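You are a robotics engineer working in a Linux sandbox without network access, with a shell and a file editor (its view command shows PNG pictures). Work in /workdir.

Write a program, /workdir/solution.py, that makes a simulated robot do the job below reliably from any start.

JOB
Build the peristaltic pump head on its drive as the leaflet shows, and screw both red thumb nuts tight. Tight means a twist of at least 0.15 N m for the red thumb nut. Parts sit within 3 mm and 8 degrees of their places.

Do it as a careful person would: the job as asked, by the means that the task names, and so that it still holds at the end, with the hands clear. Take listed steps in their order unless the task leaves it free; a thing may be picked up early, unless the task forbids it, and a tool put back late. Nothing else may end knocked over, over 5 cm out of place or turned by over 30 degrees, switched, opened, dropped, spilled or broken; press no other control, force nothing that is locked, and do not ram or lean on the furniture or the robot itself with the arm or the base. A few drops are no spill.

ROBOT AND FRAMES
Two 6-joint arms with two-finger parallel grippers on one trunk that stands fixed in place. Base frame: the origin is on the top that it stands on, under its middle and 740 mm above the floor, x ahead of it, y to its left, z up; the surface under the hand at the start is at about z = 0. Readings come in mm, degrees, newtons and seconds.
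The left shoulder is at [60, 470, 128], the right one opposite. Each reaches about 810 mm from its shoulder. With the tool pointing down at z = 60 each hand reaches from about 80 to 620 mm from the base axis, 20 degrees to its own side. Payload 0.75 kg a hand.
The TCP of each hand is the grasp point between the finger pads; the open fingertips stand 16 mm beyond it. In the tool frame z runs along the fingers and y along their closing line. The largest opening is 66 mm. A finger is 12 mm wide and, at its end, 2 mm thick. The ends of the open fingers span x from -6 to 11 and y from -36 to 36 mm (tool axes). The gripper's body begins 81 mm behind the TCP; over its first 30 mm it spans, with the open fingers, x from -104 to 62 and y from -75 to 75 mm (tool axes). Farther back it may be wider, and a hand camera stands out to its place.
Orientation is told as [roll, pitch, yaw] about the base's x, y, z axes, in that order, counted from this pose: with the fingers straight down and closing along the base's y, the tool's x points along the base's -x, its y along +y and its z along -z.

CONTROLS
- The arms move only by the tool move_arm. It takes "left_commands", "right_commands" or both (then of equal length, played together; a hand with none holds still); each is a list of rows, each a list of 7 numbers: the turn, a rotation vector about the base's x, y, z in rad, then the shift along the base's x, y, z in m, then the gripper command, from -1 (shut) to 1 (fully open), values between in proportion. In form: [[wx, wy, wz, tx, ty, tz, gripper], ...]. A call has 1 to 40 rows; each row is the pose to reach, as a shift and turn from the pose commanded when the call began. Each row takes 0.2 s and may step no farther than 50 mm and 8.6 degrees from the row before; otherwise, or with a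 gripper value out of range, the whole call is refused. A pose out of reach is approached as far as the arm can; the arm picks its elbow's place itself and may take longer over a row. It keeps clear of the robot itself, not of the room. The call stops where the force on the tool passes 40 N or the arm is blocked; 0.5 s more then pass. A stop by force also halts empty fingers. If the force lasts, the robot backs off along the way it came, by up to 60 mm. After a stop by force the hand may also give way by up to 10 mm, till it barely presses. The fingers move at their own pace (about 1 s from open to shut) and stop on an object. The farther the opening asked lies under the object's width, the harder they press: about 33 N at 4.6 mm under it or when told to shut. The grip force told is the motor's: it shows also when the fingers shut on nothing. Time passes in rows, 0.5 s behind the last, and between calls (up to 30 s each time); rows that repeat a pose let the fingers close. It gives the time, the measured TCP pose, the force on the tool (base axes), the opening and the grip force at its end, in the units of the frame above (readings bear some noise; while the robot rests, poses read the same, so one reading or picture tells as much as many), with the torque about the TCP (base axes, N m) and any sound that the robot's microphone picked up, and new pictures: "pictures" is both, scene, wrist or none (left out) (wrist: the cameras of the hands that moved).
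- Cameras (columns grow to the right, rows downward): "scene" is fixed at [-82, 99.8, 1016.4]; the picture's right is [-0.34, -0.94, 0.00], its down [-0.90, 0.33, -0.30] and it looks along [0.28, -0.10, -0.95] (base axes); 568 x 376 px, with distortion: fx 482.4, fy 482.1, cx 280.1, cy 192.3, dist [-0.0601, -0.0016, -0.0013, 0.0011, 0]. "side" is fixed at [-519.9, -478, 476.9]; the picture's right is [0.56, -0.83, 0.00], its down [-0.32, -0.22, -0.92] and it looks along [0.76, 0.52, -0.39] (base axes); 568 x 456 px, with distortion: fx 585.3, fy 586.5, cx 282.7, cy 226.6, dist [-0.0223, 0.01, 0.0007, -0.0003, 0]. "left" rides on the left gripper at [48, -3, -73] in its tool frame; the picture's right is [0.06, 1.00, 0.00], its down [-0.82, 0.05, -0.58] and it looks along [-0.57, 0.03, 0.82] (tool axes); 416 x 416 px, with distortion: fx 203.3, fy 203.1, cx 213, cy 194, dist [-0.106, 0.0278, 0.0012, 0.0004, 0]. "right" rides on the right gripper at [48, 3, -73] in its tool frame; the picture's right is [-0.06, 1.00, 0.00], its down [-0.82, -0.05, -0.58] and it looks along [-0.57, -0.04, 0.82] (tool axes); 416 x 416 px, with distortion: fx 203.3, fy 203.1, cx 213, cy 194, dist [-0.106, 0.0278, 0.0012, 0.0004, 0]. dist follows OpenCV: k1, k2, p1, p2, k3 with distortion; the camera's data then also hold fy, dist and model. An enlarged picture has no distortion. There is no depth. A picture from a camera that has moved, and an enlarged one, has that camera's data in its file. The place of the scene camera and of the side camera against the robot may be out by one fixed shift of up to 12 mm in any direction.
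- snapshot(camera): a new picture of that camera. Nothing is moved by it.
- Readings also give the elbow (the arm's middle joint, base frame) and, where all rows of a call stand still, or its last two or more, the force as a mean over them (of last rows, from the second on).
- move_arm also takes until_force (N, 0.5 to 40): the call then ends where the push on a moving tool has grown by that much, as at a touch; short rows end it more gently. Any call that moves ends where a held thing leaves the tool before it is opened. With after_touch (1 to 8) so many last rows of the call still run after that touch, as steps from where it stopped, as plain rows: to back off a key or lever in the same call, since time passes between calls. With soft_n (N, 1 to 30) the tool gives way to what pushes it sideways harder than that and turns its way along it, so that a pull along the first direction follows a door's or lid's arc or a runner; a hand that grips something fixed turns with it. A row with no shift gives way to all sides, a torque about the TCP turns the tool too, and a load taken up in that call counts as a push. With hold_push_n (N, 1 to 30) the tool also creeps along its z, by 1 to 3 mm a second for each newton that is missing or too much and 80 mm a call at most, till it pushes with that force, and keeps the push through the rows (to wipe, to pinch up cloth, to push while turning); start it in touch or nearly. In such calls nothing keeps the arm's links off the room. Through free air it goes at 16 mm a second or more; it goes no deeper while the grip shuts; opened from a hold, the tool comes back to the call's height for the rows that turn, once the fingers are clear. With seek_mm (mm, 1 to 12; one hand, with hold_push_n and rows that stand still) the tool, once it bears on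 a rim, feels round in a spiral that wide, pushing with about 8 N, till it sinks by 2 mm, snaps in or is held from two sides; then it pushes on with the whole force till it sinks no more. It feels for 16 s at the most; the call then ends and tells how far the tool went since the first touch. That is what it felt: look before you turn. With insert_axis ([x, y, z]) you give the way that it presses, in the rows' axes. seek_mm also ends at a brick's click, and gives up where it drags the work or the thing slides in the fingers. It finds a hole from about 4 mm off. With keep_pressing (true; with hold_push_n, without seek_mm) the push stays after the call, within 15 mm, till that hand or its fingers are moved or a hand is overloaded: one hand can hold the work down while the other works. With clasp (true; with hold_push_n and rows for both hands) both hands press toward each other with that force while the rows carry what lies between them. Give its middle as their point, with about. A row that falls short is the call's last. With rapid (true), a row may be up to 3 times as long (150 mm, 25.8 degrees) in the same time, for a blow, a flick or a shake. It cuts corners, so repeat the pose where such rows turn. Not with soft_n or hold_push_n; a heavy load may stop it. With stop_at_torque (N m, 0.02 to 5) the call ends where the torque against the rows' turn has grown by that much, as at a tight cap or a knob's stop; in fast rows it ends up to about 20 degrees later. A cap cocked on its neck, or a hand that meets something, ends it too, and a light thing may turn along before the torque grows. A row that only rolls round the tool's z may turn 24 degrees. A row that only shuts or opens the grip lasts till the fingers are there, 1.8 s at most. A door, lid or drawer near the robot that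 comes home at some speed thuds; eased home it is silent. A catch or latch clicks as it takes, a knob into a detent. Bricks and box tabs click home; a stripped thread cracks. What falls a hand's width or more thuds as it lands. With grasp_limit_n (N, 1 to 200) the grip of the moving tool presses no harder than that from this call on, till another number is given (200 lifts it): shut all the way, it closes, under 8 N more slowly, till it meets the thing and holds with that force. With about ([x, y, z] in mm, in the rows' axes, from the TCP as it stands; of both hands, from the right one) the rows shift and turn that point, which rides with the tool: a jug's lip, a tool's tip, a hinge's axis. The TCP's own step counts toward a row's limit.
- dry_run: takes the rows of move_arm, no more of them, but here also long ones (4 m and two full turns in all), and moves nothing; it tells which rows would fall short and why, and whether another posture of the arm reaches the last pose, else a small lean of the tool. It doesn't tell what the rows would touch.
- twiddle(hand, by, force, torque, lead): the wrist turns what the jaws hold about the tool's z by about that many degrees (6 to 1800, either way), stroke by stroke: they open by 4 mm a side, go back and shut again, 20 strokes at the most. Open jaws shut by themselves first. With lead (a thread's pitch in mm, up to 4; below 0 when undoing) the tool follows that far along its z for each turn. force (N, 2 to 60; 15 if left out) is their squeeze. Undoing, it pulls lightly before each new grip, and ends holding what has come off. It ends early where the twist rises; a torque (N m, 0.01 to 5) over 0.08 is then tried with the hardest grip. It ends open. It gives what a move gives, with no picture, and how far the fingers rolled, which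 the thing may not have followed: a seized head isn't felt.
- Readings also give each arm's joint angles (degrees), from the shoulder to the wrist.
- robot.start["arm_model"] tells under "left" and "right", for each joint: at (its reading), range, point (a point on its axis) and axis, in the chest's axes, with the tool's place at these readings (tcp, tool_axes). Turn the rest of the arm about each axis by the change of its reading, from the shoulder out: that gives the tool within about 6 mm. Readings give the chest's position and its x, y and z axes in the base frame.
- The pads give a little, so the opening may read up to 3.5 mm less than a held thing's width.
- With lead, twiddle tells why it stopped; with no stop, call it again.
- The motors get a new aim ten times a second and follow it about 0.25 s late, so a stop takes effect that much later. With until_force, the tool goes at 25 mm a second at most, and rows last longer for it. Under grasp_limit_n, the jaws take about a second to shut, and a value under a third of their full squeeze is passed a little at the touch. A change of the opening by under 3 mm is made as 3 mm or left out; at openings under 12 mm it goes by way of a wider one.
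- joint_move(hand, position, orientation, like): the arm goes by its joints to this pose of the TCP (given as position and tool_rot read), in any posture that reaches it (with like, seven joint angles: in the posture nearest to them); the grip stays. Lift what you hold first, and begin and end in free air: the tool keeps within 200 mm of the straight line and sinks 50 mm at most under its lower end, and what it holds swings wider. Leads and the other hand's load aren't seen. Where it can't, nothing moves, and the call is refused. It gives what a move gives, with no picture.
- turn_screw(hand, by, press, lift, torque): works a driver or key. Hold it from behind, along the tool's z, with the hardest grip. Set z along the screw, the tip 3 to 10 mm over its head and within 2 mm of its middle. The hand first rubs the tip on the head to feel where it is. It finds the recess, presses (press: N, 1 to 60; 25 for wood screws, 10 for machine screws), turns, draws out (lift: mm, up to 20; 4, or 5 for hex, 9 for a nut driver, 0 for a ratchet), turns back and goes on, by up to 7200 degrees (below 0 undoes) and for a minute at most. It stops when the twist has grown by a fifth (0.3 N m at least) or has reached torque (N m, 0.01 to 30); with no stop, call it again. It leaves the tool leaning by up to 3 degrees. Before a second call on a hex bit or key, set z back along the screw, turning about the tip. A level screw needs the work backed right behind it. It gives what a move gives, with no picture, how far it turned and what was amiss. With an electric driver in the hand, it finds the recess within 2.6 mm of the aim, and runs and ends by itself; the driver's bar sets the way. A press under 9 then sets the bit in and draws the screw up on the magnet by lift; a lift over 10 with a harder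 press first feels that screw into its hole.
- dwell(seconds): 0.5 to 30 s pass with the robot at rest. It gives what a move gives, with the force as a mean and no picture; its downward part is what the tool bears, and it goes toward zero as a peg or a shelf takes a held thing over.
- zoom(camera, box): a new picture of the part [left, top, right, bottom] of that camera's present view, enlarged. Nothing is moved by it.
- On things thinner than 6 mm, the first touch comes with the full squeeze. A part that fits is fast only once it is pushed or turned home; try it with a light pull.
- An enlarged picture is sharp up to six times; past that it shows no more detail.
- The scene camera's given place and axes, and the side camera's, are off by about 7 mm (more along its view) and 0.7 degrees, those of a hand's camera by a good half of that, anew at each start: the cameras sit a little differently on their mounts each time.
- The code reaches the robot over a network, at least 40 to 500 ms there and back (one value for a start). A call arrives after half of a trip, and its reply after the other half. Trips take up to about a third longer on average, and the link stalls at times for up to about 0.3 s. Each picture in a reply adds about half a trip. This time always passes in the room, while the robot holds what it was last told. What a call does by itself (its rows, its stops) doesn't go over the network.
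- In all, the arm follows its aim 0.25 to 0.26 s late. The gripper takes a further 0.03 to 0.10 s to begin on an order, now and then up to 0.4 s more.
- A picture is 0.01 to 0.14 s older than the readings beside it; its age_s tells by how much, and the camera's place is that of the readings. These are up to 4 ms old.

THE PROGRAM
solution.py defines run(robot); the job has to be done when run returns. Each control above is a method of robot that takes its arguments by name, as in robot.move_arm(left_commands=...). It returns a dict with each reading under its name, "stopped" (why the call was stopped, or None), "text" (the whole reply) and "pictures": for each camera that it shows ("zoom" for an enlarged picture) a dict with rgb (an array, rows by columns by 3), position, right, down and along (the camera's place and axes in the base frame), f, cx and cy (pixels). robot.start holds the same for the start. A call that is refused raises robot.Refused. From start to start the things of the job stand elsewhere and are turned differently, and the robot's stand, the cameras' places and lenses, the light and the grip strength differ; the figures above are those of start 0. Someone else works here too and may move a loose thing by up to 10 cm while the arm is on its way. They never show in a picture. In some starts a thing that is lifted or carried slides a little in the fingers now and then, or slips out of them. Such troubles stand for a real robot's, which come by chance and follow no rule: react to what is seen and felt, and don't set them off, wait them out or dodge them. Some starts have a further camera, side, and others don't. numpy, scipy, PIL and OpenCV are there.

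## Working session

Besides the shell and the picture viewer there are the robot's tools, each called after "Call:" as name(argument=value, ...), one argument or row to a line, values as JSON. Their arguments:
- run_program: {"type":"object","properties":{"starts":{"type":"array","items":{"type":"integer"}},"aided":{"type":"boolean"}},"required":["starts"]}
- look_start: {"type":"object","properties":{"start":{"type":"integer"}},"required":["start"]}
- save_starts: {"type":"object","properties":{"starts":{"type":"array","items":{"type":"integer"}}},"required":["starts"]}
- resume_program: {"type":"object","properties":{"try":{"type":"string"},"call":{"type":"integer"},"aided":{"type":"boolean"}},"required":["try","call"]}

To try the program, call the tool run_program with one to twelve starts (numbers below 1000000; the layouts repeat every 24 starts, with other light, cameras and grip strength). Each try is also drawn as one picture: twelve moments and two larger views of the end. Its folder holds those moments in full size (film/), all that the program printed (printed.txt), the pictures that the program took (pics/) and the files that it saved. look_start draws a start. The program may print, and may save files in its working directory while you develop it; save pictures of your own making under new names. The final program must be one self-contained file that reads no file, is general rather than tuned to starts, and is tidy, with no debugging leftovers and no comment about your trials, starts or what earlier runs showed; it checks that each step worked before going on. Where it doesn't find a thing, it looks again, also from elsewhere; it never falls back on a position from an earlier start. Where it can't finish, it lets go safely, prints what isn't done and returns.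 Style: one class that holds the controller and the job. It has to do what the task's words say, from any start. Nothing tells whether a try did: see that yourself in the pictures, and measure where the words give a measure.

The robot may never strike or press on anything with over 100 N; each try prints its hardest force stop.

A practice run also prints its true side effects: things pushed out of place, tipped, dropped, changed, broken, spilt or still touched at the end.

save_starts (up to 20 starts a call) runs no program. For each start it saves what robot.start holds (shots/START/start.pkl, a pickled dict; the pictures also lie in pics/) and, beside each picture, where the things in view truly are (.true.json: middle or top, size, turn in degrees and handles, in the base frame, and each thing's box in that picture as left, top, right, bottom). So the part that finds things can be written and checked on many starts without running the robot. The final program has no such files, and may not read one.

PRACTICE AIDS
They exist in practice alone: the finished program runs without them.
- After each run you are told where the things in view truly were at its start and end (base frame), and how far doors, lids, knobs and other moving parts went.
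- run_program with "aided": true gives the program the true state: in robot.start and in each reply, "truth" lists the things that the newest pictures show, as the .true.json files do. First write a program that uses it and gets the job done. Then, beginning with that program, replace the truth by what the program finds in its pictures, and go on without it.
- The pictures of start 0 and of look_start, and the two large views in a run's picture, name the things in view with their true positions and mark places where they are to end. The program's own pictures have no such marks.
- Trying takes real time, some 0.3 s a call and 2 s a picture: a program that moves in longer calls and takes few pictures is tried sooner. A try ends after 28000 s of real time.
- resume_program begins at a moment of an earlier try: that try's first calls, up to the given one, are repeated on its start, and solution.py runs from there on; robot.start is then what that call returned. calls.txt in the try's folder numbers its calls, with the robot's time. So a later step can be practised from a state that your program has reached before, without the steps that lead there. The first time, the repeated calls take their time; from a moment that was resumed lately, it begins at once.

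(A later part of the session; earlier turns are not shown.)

```bash
cd /workdir && wc -l src/*.py && cat src/0_head.py src/a_vision.py src/b_parts.py
```

```text
   14 src/0_head.py
  373 src/a_vision.py
  160 src/b_parts.py
  262 src/c_arms.py
  161 src/d_finding.py
  166 src/e_planning.py
  602 src/m_control.py
 1738 total
"""Builds the peristaltic pump head on its drive and tightens both thumb nuts."""

from functools import lru_cache
from types import SimpleNamespace

import cv2
import numpy as np
from scipy.ndimage import gaussian_filter1d
from scipy.optimize import least_squares
from scipy.spatial.transform import Rotation

UP = np.array([0.0, 0.0, 1.0])


# ---------------------------------------------------------------- frames and cameras

def frame(rot=None, pos=(0.0, 0.0, 0.0)):
    """A 4 x 4 pose from a rotation matrix and a position."""
    pose = np.eye(4)
    if rot is not None:
        pose[:3, :3] = rot
    pose[:3, 3] = pos
    return pose


def turn(vector):
    return cv2.Rodrigues(np.array(vector, float))[0]


def turn_of(rot):
    return Rotation.from_matrix(rot).as_rotvec()


def about_z(degrees):
    return turn([0.0, 0.0, np.radians(degrees)])


def inverse(pose):
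    return frame(pose[:3, :3].T, -pose[:3, :3].T @ pose[:3, 3])


def carry(pose, points):
    return np.asarray(points, float) @ pose[:3, :3].T + pose[:3, 3]


def yaw_of(pose):
    return np.degrees(np.arctan2(pose[1, 0] - pose[0, 1], pose[0, 0] + pose[1, 1]))


def tilt_of(pose):
    return np.degrees(np.arccos(np.clip(pose[2, 2], -1.0, 1.0)))


def wrap(angle, period=360.0):
    return (angle + period / 2) % period - period / 2


def unit(vector):
    vector = np.asarray(vector, float)
    return vector / (np.linalg.norm(vector, axis=-1, keepdims=True) + 1e-12)


def cross(a, b):
    return np.array([a[1] * b[2] - a[2] * b[1], a[2] * b[0] - a[0] * b[2], a[0] * b[1] - a[1] * b[0]])


def swing_between(start, end):
    """The shortest turn from one direction to another."""
    axis = cross(start, end)
    return unit(axis) * np.arctan2(np.linalg.norm(axis), np.dot(start, end))


def gap(start, end):
    """The shift and the turn from one pose to another."""
    return np.concatenate([end[:3, 3] - start[:3, 3], turn_of(end[:3, :3] @ start[:3, :3].T)])


def view_of(picture):
    """A picture with its lens data and its camera's pose (columns: right, down, along)."""
    axes = np.column_stack([picture["right"], picture["down"], picture["along"]])
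    left, _, right = np.linalg.svd(axes)
    dist = picture.get("dist")
    return SimpleNamespace(
        rgb=np.asarray(picture["rgb"], np.float32), pose=frame(left @ right, picture["position"]),
        focal=np.array([picture["f"], picture.get("fy") or picture["f"]], float),
        centre=np.array([picture["cx"], picture["cy"]], float),
        dist=np.zeros(5) if dist is None else np.asarray(dist, float), screens=[], masks=None)


def project(view, points):
    """Pixels of points; those behind or far beside the camera land far outside the picture."""
    local = (np.asarray(points, float) - view.pose[:3, 3]) @ view.pose[:3, :3]
    depth = np.maximum(local[..., 2], 1e-3)
    x, y = np.clip(local[..., 0] / depth, -3, 3), np.clip(local[..., 1] / depth, -3, 3)
    k1, k2, p1, p2, k3 = view.dist
    r2 = np.minimum(x * x + y * y, 2.5)
    radial = 1 + r2 * (k1 + r2 * (k2 + r2 * k3))
    bent = np.stack([x * radial + 2 * p1 * x * y + p2 * (r2 + 2 * x * x),
                     y * radial + p1 * (r2 + 2 * y * y) + 2 * p2 * x * y], axis=-1)
    return bent * view.focal + view.centre


def rays(view, pixels):
    """Unit directions of the sight lines through pixels."""
    matrix = np.array([[view.focal[0], 0, view.centre[0]], [0, view.focal[1], view.centre[1]], [0, 0, 1]])
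    flat = cv2.undistortPoints(np.asarray(pixels, float).reshape(-1, 1, 2), matrix, view.dist).reshape(-1, 2)
    return unit(np.column_stack([flat, np.ones(len(flat))]) @ view.pose[:3, :3].T)


def on_level(view, pixels, height):
    """Where the sight lines through pixels meet a level plane."""
    ways = rays(view, pixels)
    return view.pose[:3, 3] + ways * ((height - view.pose[2, 3]) / np.minimum(ways[:, 2], -1e-3))[:, None]


def in_picture(view, pixels, margin=0.0):
    rows, columns = view.rgb.shape[:2]
    return ((pixels[..., 0] > margin) & (pixels[..., 0] < columns - 1 - margin)
            & (pixels[..., 1] > margin) & (pixels[..., 1] < rows - 1 - margin))


def sampled(image, pixels, border=cv2.BORDER_CONSTANT):
    """An image's values at a table of pixels."""
    return cv2.remap(image, pixels.astype(np.float32), None, cv2.INTER_LINEAR, borderMode=border)


# ---------------------------------------------------------------- shapes
# A shape is a set of edge samples, each with the normals of the two faces that meet there,
# plus the round walls whose outline depends on the viewpoint, and solids that hide things.
# An edge's tint is the colour direction in which the part stands out from its surroundings.
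# Wide searches use a rough shape without the fine detail, where there is one.

ANY, BLUE, RED, BRASS, DARK, LIGHT, GREY = range(7)
TINTS = np.array([[0, 0, 0], [0, -1, 1], [1, -1, 0], [1, 0, -1], [-0.3, -0.5, -0.2], [1, 0, 0], [2, -2, 0]], float)


def new_shape():
    return SimpleNamespace(edges=[], walls=[], solids=[], hollows=[], rough=None)


def solid(kind, z0, z1, bottom, top=None):
    """A box (x0, x1, y0, y1), a cone (x, y, radius) or a half ring (inner, outer), which may taper."""
    return kind, z0, z1, np.array(bottom, float), None if top is None else np.subtract(top, bottom)


def add_edge(shape, points, along, normal_a, normal_b, tint, crease):
    count = len(points)
    columns = [np.broadcast_to(np.asarray(v, float), (count, 3)) for v in (points, along, normal_a, normal_b)]
    shape.edges.append(np.column_stack(columns + [np.full(count, tint), np.full(count, float(crease))]))


def add_ring(shape, centre, before, corner, after, tint, crease=False, span=(0.0, 360.0)):
    """The circular edge at one corner (r, z) of a turned profile that has its material on the left."""
    count = int((24 if corner[0] < 6 else 56 if corner[0] < 15 else 112) * (span[1] - span[0]) / 360)
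    angle = np.radians(span[0] + (np.arange(count) + 0.5) * (span[1] - span[0]) / count)
    out = np.column_stack([np.cos(angle), np.sin(angle), np.zeros(count)])
    normals = []
    for start, end in ((before, corner), (corner, after)):
        step = unit(np.subtract(end, start))
        normals.append(out * step[1] - UP * step[0])
    add_edge(shape, out * corner[0] + [centre[0], centre[1], corner[1]], np.cross(UP, out), *normals, tint, crease)


def add_line(shape, start, end, normal_a, normal_b, tint, crease=False, pitch=2.0):
    start, end = np.asarray(start, float), np.asarray(end, float)
    count = int(max(4, round(np.linalg.norm(end - start) / pitch)))
    share = ((np.arange(count) + 0.5) / count)[:, None]
    add_edge(shape, start + share * (end - start), unit(end - start), normal_a, normal_b, tint, crease)


def add_turned(shape, centre, profile, tint, creases=(), bare=()):
    """An upright turned solid; its profile (r, z) runs from the bottom outward, up and back inward."""
    for i in range(1, len(profile) - 1):
        if i not in bare:
            add_ring(shape, centre, *profile[i - 1:i + 2], tint, i in creases)
    for (r0, z0), (r1, z1) in zip(profile, profile[1:]):
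        if z1 > z0:
            shape.solids.append(solid("cone", z0, z1, (*centre, r0), None if r0 == r1 else (*centre, r1)))
            if r0 == r1 and z1 - z0 > 3:
                shape.walls.append((centre[0], centre[1], r0, z0, z1, tint))


def add_pin(shape, centre, radius, foot, top, chamfer):
    profile = [(0, foot), (radius, foot), (radius, top - chamfer), (radius - chamfer, top), (0, top)]
    add_turned(shape, centre, profile, ANY, creases=(2, 3), bare=(1,))


def add_bore(shape, centre, radius, sink, top, tint=ANY):
    """The mouth of a countersunk hole."""
    profile = [(radius + 2 * sink, top), (radius + sink, top), (radius, top - sink), (radius, top - 2 * sink)]
    add_ring(shape, centre, *profile[1:], tint, True)
    shape.hollows.append(solid("cone", top - sink, top + 1e-3, (*centre, radius), (*centre, radius + sink)))


def distance(solids, points):
    """About how far points lie outside the solids; negative inside."""
    x, y, z = points[..., 0], points[..., 1], points[..., 2]
    least = np.full(x.shape, np.inf)
    for kind, z0, z1, size, taper in solids:
        if taper is not None:
            share = np.clip((z - z0) / (z1 - z0), 0, 1)
            size = [start + share * change if change else start for start, change in zip(size, taper)]
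        if kind == "box":
            aside = np.maximum(np.maximum(size[0] - x, x - size[1]), np.maximum(size[2] - y, y - size[3]))
        elif kind == "cone":
            aside = np.hypot(x - size[0], y - size[1]) - size[2]
        else:
            radius = np.hypot(x, y)
            aside = np.maximum(np.maximum(size[0] - radius, radius - size[1]), -y)
        least = np.minimum(least, np.maximum(aside, np.maximum(z0 - z, z - z1)))
    return least


def skin(solids, pitch):
    """Points on the solids' sides, about pitch apart."""
    def spaced(start, end, length):
        return np.linspace(start, end, int(np.ceil(length / pitch)) + 1)

    points = []
    for kind, z0, z1, bottom, taper in solids:
        for z in spaced(z0, z1, z1 - z0):
            size = bottom if taper is None else bottom + taper * (z - z0) / (z1 - z0)
            if kind == "box":
                xs, ys = spaced(*size[:2], size[1] - size[0]), spaced(*size[2:], size[3] - size[2])
                points += [(x, y, z) for x in xs for y in ys if z in (z0, z1) or x in size[:2] or y in size[2:]]
            elif kind == "cone":
                points += [(size[0] + size[2] * np.cos(a), size[1] + size[2] * np.sin(a), z)
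                           for a in spaced(0, 2 * np.pi, 2 * np.pi * size[2] + pitch)[1:]]
            else:
                points += [(r * np.cos(a), r * np.sin(a), z) for r in size for a in spaced(0, np.pi, np.pi * r)]
    return np.array(points)


def finished(shape, pitch=6.0):
    """The shape with its skin and the ball that holds it."""
    shape.skin = skin(shape.solids, pitch)
    shape.middle = (shape.skin.min(0) + shape.skin.max(0)) / 2
    shape.radius = np.linalg.norm(shape.skin - shape.middle, axis=1).max()
    return shape


def body(*solids, pitch=20.0):
    shape = new_shape()
    shape.solids += solids
    return finished(shape, pitch)


def stacked(*layers):
    """Shapes, each raised by a height, as one shape."""
    whole = new_shape()
    for shape, lift in layers:
        whole.edges += [edge + lift * np.eye(edge.shape[1])[2] for edge in shape.edges]
        whole.walls += [(x, y, radius, z0 + lift, z1 + lift, tint) for x, y, radius, z0, z1, tint in shape.walls]
        whole.solids += [(kind, z0 + lift, z1 + lift, *sizes) for kind, z0, z1, *sizes in shape.solids]
        whole.hollows += [(kind, z0 + lift, z1 + lift, *sizes) for kind, z0, z1, *sizes in shape.hollows]
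    if layers[0][0].rough:
        whole.rough = stacked(*((shape.rough or shape, lift) for shape, lift in layers))
    return finished(whole)


def outline(shape, eye):
    """Edge samples for an eye in the shape's frame: place, direction, outward normal, tint, and which count."""
    table = np.vstack(shape.edges)
    points, along, normal_a, normal_b = (table[:, i:i + 3] for i in (0, 3, 6, 9))
    sight = unit(eye - points)
    front_a, front_b = (normal_a * sight).sum(1), (normal_b * sight).sum(1)
    contour = front_a * front_b < 0
    counts = contour | ((table[:, 13] > 0) & (front_a > 0) & (front_b > 0))
    parts = [(points, along, normal_a + normal_b, np.where(contour, table[:, 12], ANY), counts)]
    for x, y, radius, z0, z1, tint in shape.walls:
        toward = eye[:2] - (x, y)
        spread = np.arccos(min(1.0, radius / (np.linalg.norm(toward) + 1e-9)))
        for angle in np.arctan2(toward[1], toward[0]) + np.array([spread, -spread]):
            out = np.array([np.cos(angle), np.sin(angle), 0.0])
            heights = np.linspace(z0, z1, 12)[1:-1]
            each = np.ones((10, 1))
            parts.append((out * radius + [x, y, 0] + heights[:, None] * UP, each * UP, each * out,
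                          np.full(10, tint), np.full(10, spread > 0.5)))
    points, along, out, tint, counts = (np.concatenate(column) for column in zip(*parts))
    return points, along, out, tint.astype(int), counts


SIGHT_STEPS = np.concatenate([np.arange(0.7, 8, 1.2), np.arange(9, 30, 2.0), np.arange(30, 90, 4.0)])


def self_hidden(shape, points, eye):
    if not shape.solids:
        return np.zeros(len(points), bool)
    path = points[:, None] + unit(eye - points)[:, None] * SIGHT_STEPS[SIGHT_STEPS < 2 * shape.radius, None]
    return ((distance(shape.solids, path) < -0.03) & (distance(shape.hollows, path) > 0.03)).any(1)


def screened(points, eye, screens):
    """Which points are hidden from an eye by screens, (shape, pose, margin) each."""
    blocked = np.zeros(len(points), bool)
    ways, lengths = unit(eye - points), np.linalg.norm(eye - points, axis=1)
    for shape, pose, margin in screens:
        toward, radius = carry(pose, shape.middle) - points, shape.radius + margin
        along = (toward * ways).sum(1)
        near = ~blocked & (along > -radius) & (np.linalg.norm(toward - along[:, None] * ways, axis=1) < radius)
        if near.any():
            steps = np.clip(along[near, None] + np.arange(-radius, radius, 2.0), 0, lengths[near, None])
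            path = points[near, None] + ways[near, None] * steps[..., None]
            blocked[near] = (distance(shape.solids, carry(inverse(pose), path)) < margin).any(1)
    return blocked


# ---------------------------------------------------------------- fitting shapes to pictures

def find_edges(view, pixels, normals, tints, reach):
    """Distance along each normal to the likeliest edge within reach, and that edge's strength."""
    steps = np.arange(-reach - 3, reach + 4, dtype=float)
    sideways = np.column_stack([-normals[:, 1], normals[:, 0]])
    lines = pixels[:, None] + steps[:, None] * normals[:, None]
    profile = sum(sampled(view.rgb, lines + shift * sideways[:, None], cv2.BORDER_REPLICATE)
                  for shift in (-1.2, 0.0, 1.2)) / 3
    slopes = []
    for values in (np.log(profile + 14.0), profile):
        rise = -gaussian_filter1d(values, 0.9, axis=1, order=1, mode="nearest")
        tinted = np.einsum("nmc,nc->nm", rise, TINTS[tints])
        slopes.append(np.where((tints == ANY)[:, None], np.sqrt((rise ** 2).mean(2)), np.maximum(tinted, 0)))
    relative, plain = slopes
    peak = np.zeros(relative.shape, bool)
    peak[:, 3:-3] = (relative[:, 3:-3] >= relative[:, 2:-4]) & (relative[:, 3:-3] > relative[:, 4:-2])
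    best = np.argmax(peak * np.sqrt(relative) * np.exp(-0.5 * (steps / (reach + 0.5)) ** 2), axis=1)
    each = np.arange(len(best))
    window = np.clip(best[:, None] + np.arange(-2, 3), 0, len(steps) - 1)
    mass = plain[each[:, None], window]
    mass = np.maximum(mass - 0.4 * mass.max(1, keepdims=True), 0) + 1e-9
    return (mass * steps[window]).sum(1) / mass.sum(1), relative[each, best] * peak[each, best]


def match_edges(shape, pose, view, reach, screens=()):
    """Pair the shape's visible edge samples with edges in a picture, within reach (mm)."""
    eye = carry(inverse(pose), view.pose[:3, 3])
    points, along, out, tints, counts = outline(shape, eye)
    index = np.flatnonzero(counts & in_picture(view, project(view, carry(pose, points)), 5))
    index = index[~screened(carry(pose, points[index]), view.pose[:3, 3], [*screens, *view.screens])]
    index = index[~self_hidden(shape, points[index], eye)]
    if len(index) < 3:
        return None
    points, along, out, tints = points[index], along[index], out[index], tints[index]
    pixels = project(view, carry(pose, points))
    tangent = unit(project(view, carry(pose, points + 0.1 * along)) - pixels)
    normals = np.column_stack([tangent[:, 1], -tangent[:, 0]])
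    normals *= np.where(((project(view, carry(pose, points + 0.1 * out)) - pixels) * normals).sum(1) < 0, -1, 1)[:, None]
    scale = view.focal[0] / np.median(np.linalg.norm(points - eye, axis=1))
    reach = int(np.clip(round(reach * scale), 2, 60))
    offsets, strength = find_edges(view, pixels, normals, tints, reach)
    return SimpleNamespace(view=view, points=points, normals=normals, reach=reach, slack=max(1.0, 0.3 * scale),
                           spots=pixels + offsets[:, None] * normals, weight=np.clip((strength - 0.008) / 0.03, 0, 1))


def misses(match, pose):
    return ((project(match.view, carry(pose, match.points)) - match.spots) * match.normals).sum(1)


def nudged(pose, step):
    return frame(turn(step[3:]) @ pose[:3, :3], pose[:3, 3] + step[:3])


def fit_shape(shape, guess, view, reaches, spread, screens=()):
    """Fit a shape's pose to a picture, narrowing the search through reaches (mm).

    spread tells how well the guess is known: mm along, then degrees about, the three axes.
    The result's share is the part of the visible outline that lies on an edge in the picture.
    """
    pose = guess.copy()
    prior = 1 / np.concatenate([spread[:3], np.radians(spread[3:])])
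    probes = np.diag([0.01] * 3 + [1e-4] * 3)
    for reach in reaches:
        match = match_edges(shape.rough if shape.rough and reach > 2.5 else shape, pose, view, reach, screens)
        if match is None:
            return SimpleNamespace(pose=guess, share=0.0, count=0, error=np.array(spread, float), match=None)
        miss = misses(match, pose)
        slope = np.column_stack([(misses(match, nudged(pose, probe)) - miss) / probe.sum() for probe in probes])
        for narrowing in (0.6, 0.4, 0.25, 0.2):
            width = max(0.6, narrowing * match.reach)
            weight = match.weight / (1 + (miss / (1.5 * width)) ** 2) ** 2 / (2.5 * width) ** 2
            firmness = np.diag(prior ** 2) + slope.T @ (slope * weight[:, None])
            pose = nudged(pose, np.linalg.solve(firmness, -prior ** 2 * gap(guess, pose) - slope.T @ (weight * miss)))
            miss = misses(match, pose)
    good = (np.abs(miss) < match.slack) & (match.weight > 0.25)
    error = np.sqrt(np.diag(np.linalg.inv(firmness))) * np.array([1, 1, 1] + [180 / np.pi] * 3)
    return SimpleNamespace(pose=pose, share=good.mean(), count=int(good.sum()), error=error, match=match)


# ---------------------------------------------------------------- the parts (mm)

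DECK = 66.0                      # height of the drive's top
COLLAR, SHAFT_TOP, STUD_TOP = DECK + 3.2, DECK + 49.7, DECK + 36.2
STUD, DOWELS = (0.0, 64.0), ((42.0, -26.0), (-42.0, -26.0))
PINS = ((21.0, 0.0), (0.0, 21.0), (-21.0, 0.0), (0.0, -21.0))
ROTOR_DISC, ROTOR_HUB, ROTOR_PIN = 6.0, 25.7, 32.0
SLAB = 6.0                       # height of the rest's slab


def disc_shape(radius, height, chamfer, tint):
    shape = new_shape()
    profile = [(0, 0), (radius - chamfer, 0), (radius, chamfer), (radius, height - chamfer),
               (radius - chamfer, height), (0, height)]
    add_turned(shape, (0, 0), profile, tint, creases=(3,))
    return finished(shape)


def rotor_shape():
    shape = disc_shape(29.0, ROTOR_DISC, 0.5, BLUE)
    shape.rough = disc_shape(29.0, ROTOR_DISC, 0.5, BLUE)
    add_turned(shape, (0, 0), [(0, ROTOR_DISC), (10.5, ROTOR_DISC), (10.5, ROTOR_HUB), (0, ROTOR_HUB)],
               ANY, creases=(2,), bare=(1,))
    shape.walls.pop()
    for quarter, pin in enumerate(PINS):
        add_pin(shape, pin, 2.5, ROTOR_DISC, ROTOR_PIN, 1.0)
        side = about_z(90 * quarter)
        add_line(shape, side @ [5.3, -4.5, ROTOR_HUB], side @ [5.3, 4.5, ROTOR_HUB], UP, -side[:, 0], ANY, True, 1.0)
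    return finished(shape)


def plate_shape():
    shape = disc_shape(29.0, 8.0, 0.47, BLUE)
    shape.rough = disc_shape(29.0, 8.0, 0.47, BLUE)
    for pin in PINS:
        add_bore(shape, pin, 2.92, 0.95, 8.0)
    add_bore(shape, (0, 0), 3.42, 0.95, 8.0)
    return finished(shape)


def roller_shape():
    shape = disc_shape(8.0, 19.0, 0.6, LIGHT)
    add_bore(shape, (0, 0), 2.73, 1.03, 19.0)
    return finished(shape)


def nut_shape():
    shape = new_shape()
    add_turned(shape, (0, 0), [(0, 0), (7.0, 0), (7.0, 4.5), (9.85, 4.5), (9.85, 14.0), (0, 14.0)], RED, bare=(2,))
    add_bore(shape, (0, 0), 3.35, 0.4, 14.0)
    return finished(shape)


def cassette_shape():
    shape = new_shape()
    outer, inner, height, foot = 49.0, 35.0, 26.0, -35.9
    for level, face, profile in ((height, UP, [(outer, 0), (outer, height), (0, height)]),
                                 (0.0, -UP, [(0, 0), (outer, 0), (outer, height)])):
        on_top = level > 0
        add_line(shape, (-9, 76, level), (9, 76, level), face, (0, 1, 0), DARK, on_top)
        for side, span in ((1, (0, 74)), (-1, (106, 180))):
            add_ring(shape, (0, 0), *profile, DARK, on_top, span)
            add_line(shape, (side * outer, foot, level), (side * outer, 0, level), face, (side, 0, 0), DARK, on_top)
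            add_line(shape, (side * 12, 49, level), (side * 12, 72, level), face, (side, 0, 0), DARK, on_top)
            add_line(shape, (side * 48, foot, level), (side * 37, foot, level), face, (0, -1, 0), DARK, on_top)
    add_ring(shape, (0, 0), (outer, height), (inner, height), (inner, 0), ANY, True, (0, 180))
    for side, dowel in zip((1, -1), DOWELS):
        add_line(shape, (side * inner, -30, height), (side * inner, 0, height), UP, (-side, 0, 0), ANY, True)
        add_line(shape, (side * outer, foot, 1), (side * outer, foot, 25), (0, -1, 0), (side, 0, 0), DARK)
        add_bore(shape, dowel, 2.91, 1.0, height)
        shape.solids += [solid("box", 0, height, (*sorted((side * inner, side * outer)), foot, 0)),
                         solid("box", 12, 23, (*sorted((side * 28.5, side * inner)), foot - 14, 0))]
    add_bore(shape, STUD, 3.35, 1.0, height)
    shape.solids += [solid("arc", 0, height, (inner, outer)), solid("arc", 12, 20, (28.5, inner)),
                     solid("box", 0, height, (-12, 12, 40, 76))]
    return finished(shape)


def housing_shape(profile):
    """The drive's box and collar; the profile (half width, z) runs from the bottom outward, up and back inward."""
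    shape = new_shape()
    for quarter in range(4):
        out, along = about_z(90 * quarter).T[:2]
        for before, corner, after in zip(profile, profile[1:], profile[2:]):
            middle = out * (corner[0] + 6 * (quarter % 2)) + (0, 14, corner[1])
            normals = [out * step[1] - UP * step[0] for step in unit(np.diff([before, corner, after], axis=0))]
            on_deck = corner[1] == DECK
            add_line(shape, middle - 62 * along, middle + 62 * along, *normals, ANY if on_deck else GREY, on_deck, 3.0)
    add_turned(shape, (0, 0), [(0, DECK), (10.7, DECK), (10.7, COLLAR - 0.3), (10.4, COLLAR), (0, COLLAR)], BRASS)
    return shape


def drive_shape():
    """The drive, with its origin on the table under the shaft and its y toward the stud."""
    shape = housing_shape([(0, 5), (68, 5), (70, 9), (70, 59.5), (69.2, 61.6), (66.1, 64), (66.1, DECK), (0, DECK)])
    shape.rough = finished(housing_shape([(0, 5), (69.5, 5), (69, 63), (0, 63)]))
    square, taper = DECK + 23.3, DECK + 26.2
    for quarter in range(4):
        side = about_z(90 * quarter)
        slope = side @ unit([2.9, 0, 1.8])
        add_line(shape, side @ [4.95, 4.95, COLLAR + 1], side @ [4.95, 4.95, square - 1], side[:, 0], side[:, 1], ANY, True)
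        add_line(shape, side @ [4.95, -4, square], side @ [4.95, 4, square], side[:, 0], slope, ANY, True)
        add_line(shape, side @ [4.95, -4, COLLAR], side @ [4.95, 4, COLLAR], side[:, 0], UP, ANY, True)
    shape.solids += [solid("box", 9, 59.5, (-70, 70, -62, 90)), solid("box", 5, DECK, (-66, 66, -58, 86)),
                     solid("box", COLLAR, square, (-4.95, 4.95, -4.95, 4.95)),
                     solid("box", square, taper, (-3.2, 3.2, -3.2, 3.2))]
    add_pin(shape, (0, 0), 2.93, taper, SHAFT_TOP, 1.0)
    add_pin(shape, STUD, 2.93, DECK, STUD_TOP, 1.0)
    for dowel in DOWELS:
        add_pin(shape, dowel, 2.35, DECK, DECK + 14, 0.8)
    return finished(shape)


def mast_shape():
    """The robot's own trunk."""
    shape = new_shape()
    add_turned(shape, (0, 0), [(0, 0), (48, 0), (48, 45), (0, 45)], GREY)
    shape.solids += [solid("cone", 45, 105, (0, 0, 46), (0, 0, 36)), solid("cone", 105, 500, (0, 0, 23), (-150, 0, 23))]
    return finished(shape, 20.0)


def rest_shape():
    """The slab with two pedestals that the plate lies on."""
    shape = new_shape()
    for quarter in range(4):
        (out, along), (half, length) = about_z(90 * quarter).T[:2], ((84, 42), (42, 84))[quarter % 2]
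        for level, face in ((0.0, -UP), (SLAB, UP)):
            middle = half * out + level * UP
            add_line(shape, middle - (length - 4) * along, middle + (length - 4) * along, out, face, GREY, pitch=4.0)
    shape.solids += [solid("box", 0, SLAB, (-84, 84, -42, 42))] + [solid("cone", SLAB, 18, (x, 0, 15)) for x in (44, -44)]
    return finished(shape, 20.0)


SHAPES = {
    "rotor": rotor_shape(), "plate": plate_shape(), "roller": roller_shape(), "nut": nut_shape(),
    "cassette": cassette_shape(), "drive": drive_shape(), "mast": mast_shape(), "rest": rest_shape(),
    "leaflet": body(solid("box", 0, 265, (-210, 210, -96, 96), (-210, 210, 48, 96))),
    "arm foot": body(solid("cone", 0, 22, (0, 0, 110)), solid("cone", 22, 85, (0, 0, 72)),
                     solid("cone", 85, 175, (0, 0, 50))),
    "guard": body(solid("cone", 0, 88, (0, 0, 120))),       # round an arm's foot, where the robot may refuse to go
}
SHAPES["drive with plate"] = stacked(
    (SHAPES["drive"], 0.0), (SHAPES["rotor"].rough, COLLAR), (SHAPES["plate"].rough, COLLAR + ROTOR_HUB),
    (body(solid("cone", ROTOR_DISC, ROTOR_HUB, (0, 0, 28.0))), COLLAR))
SHAPES["drive with cassette"] = stacked((SHAPES["drive with plate"], 0.0), (SHAPES["cassette"], DECK))


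def new_thing(kind, pose, doubt=0.0, loose=False):
    """Something in the room; doubt tells by how much (mm) it may be out of that pose."""
    return SimpleNamespace(kind=kind, shape=SHAPES[kind], pose=pose, doubt=doubt, loose=loose, barred=[], strikes=0)


def middle_of(thing):
    return carry(thing.pose, thing.shape.middle)


def lowest(shape, pose):
    return carry(pose, shape.skin)[:, 2].min()
```

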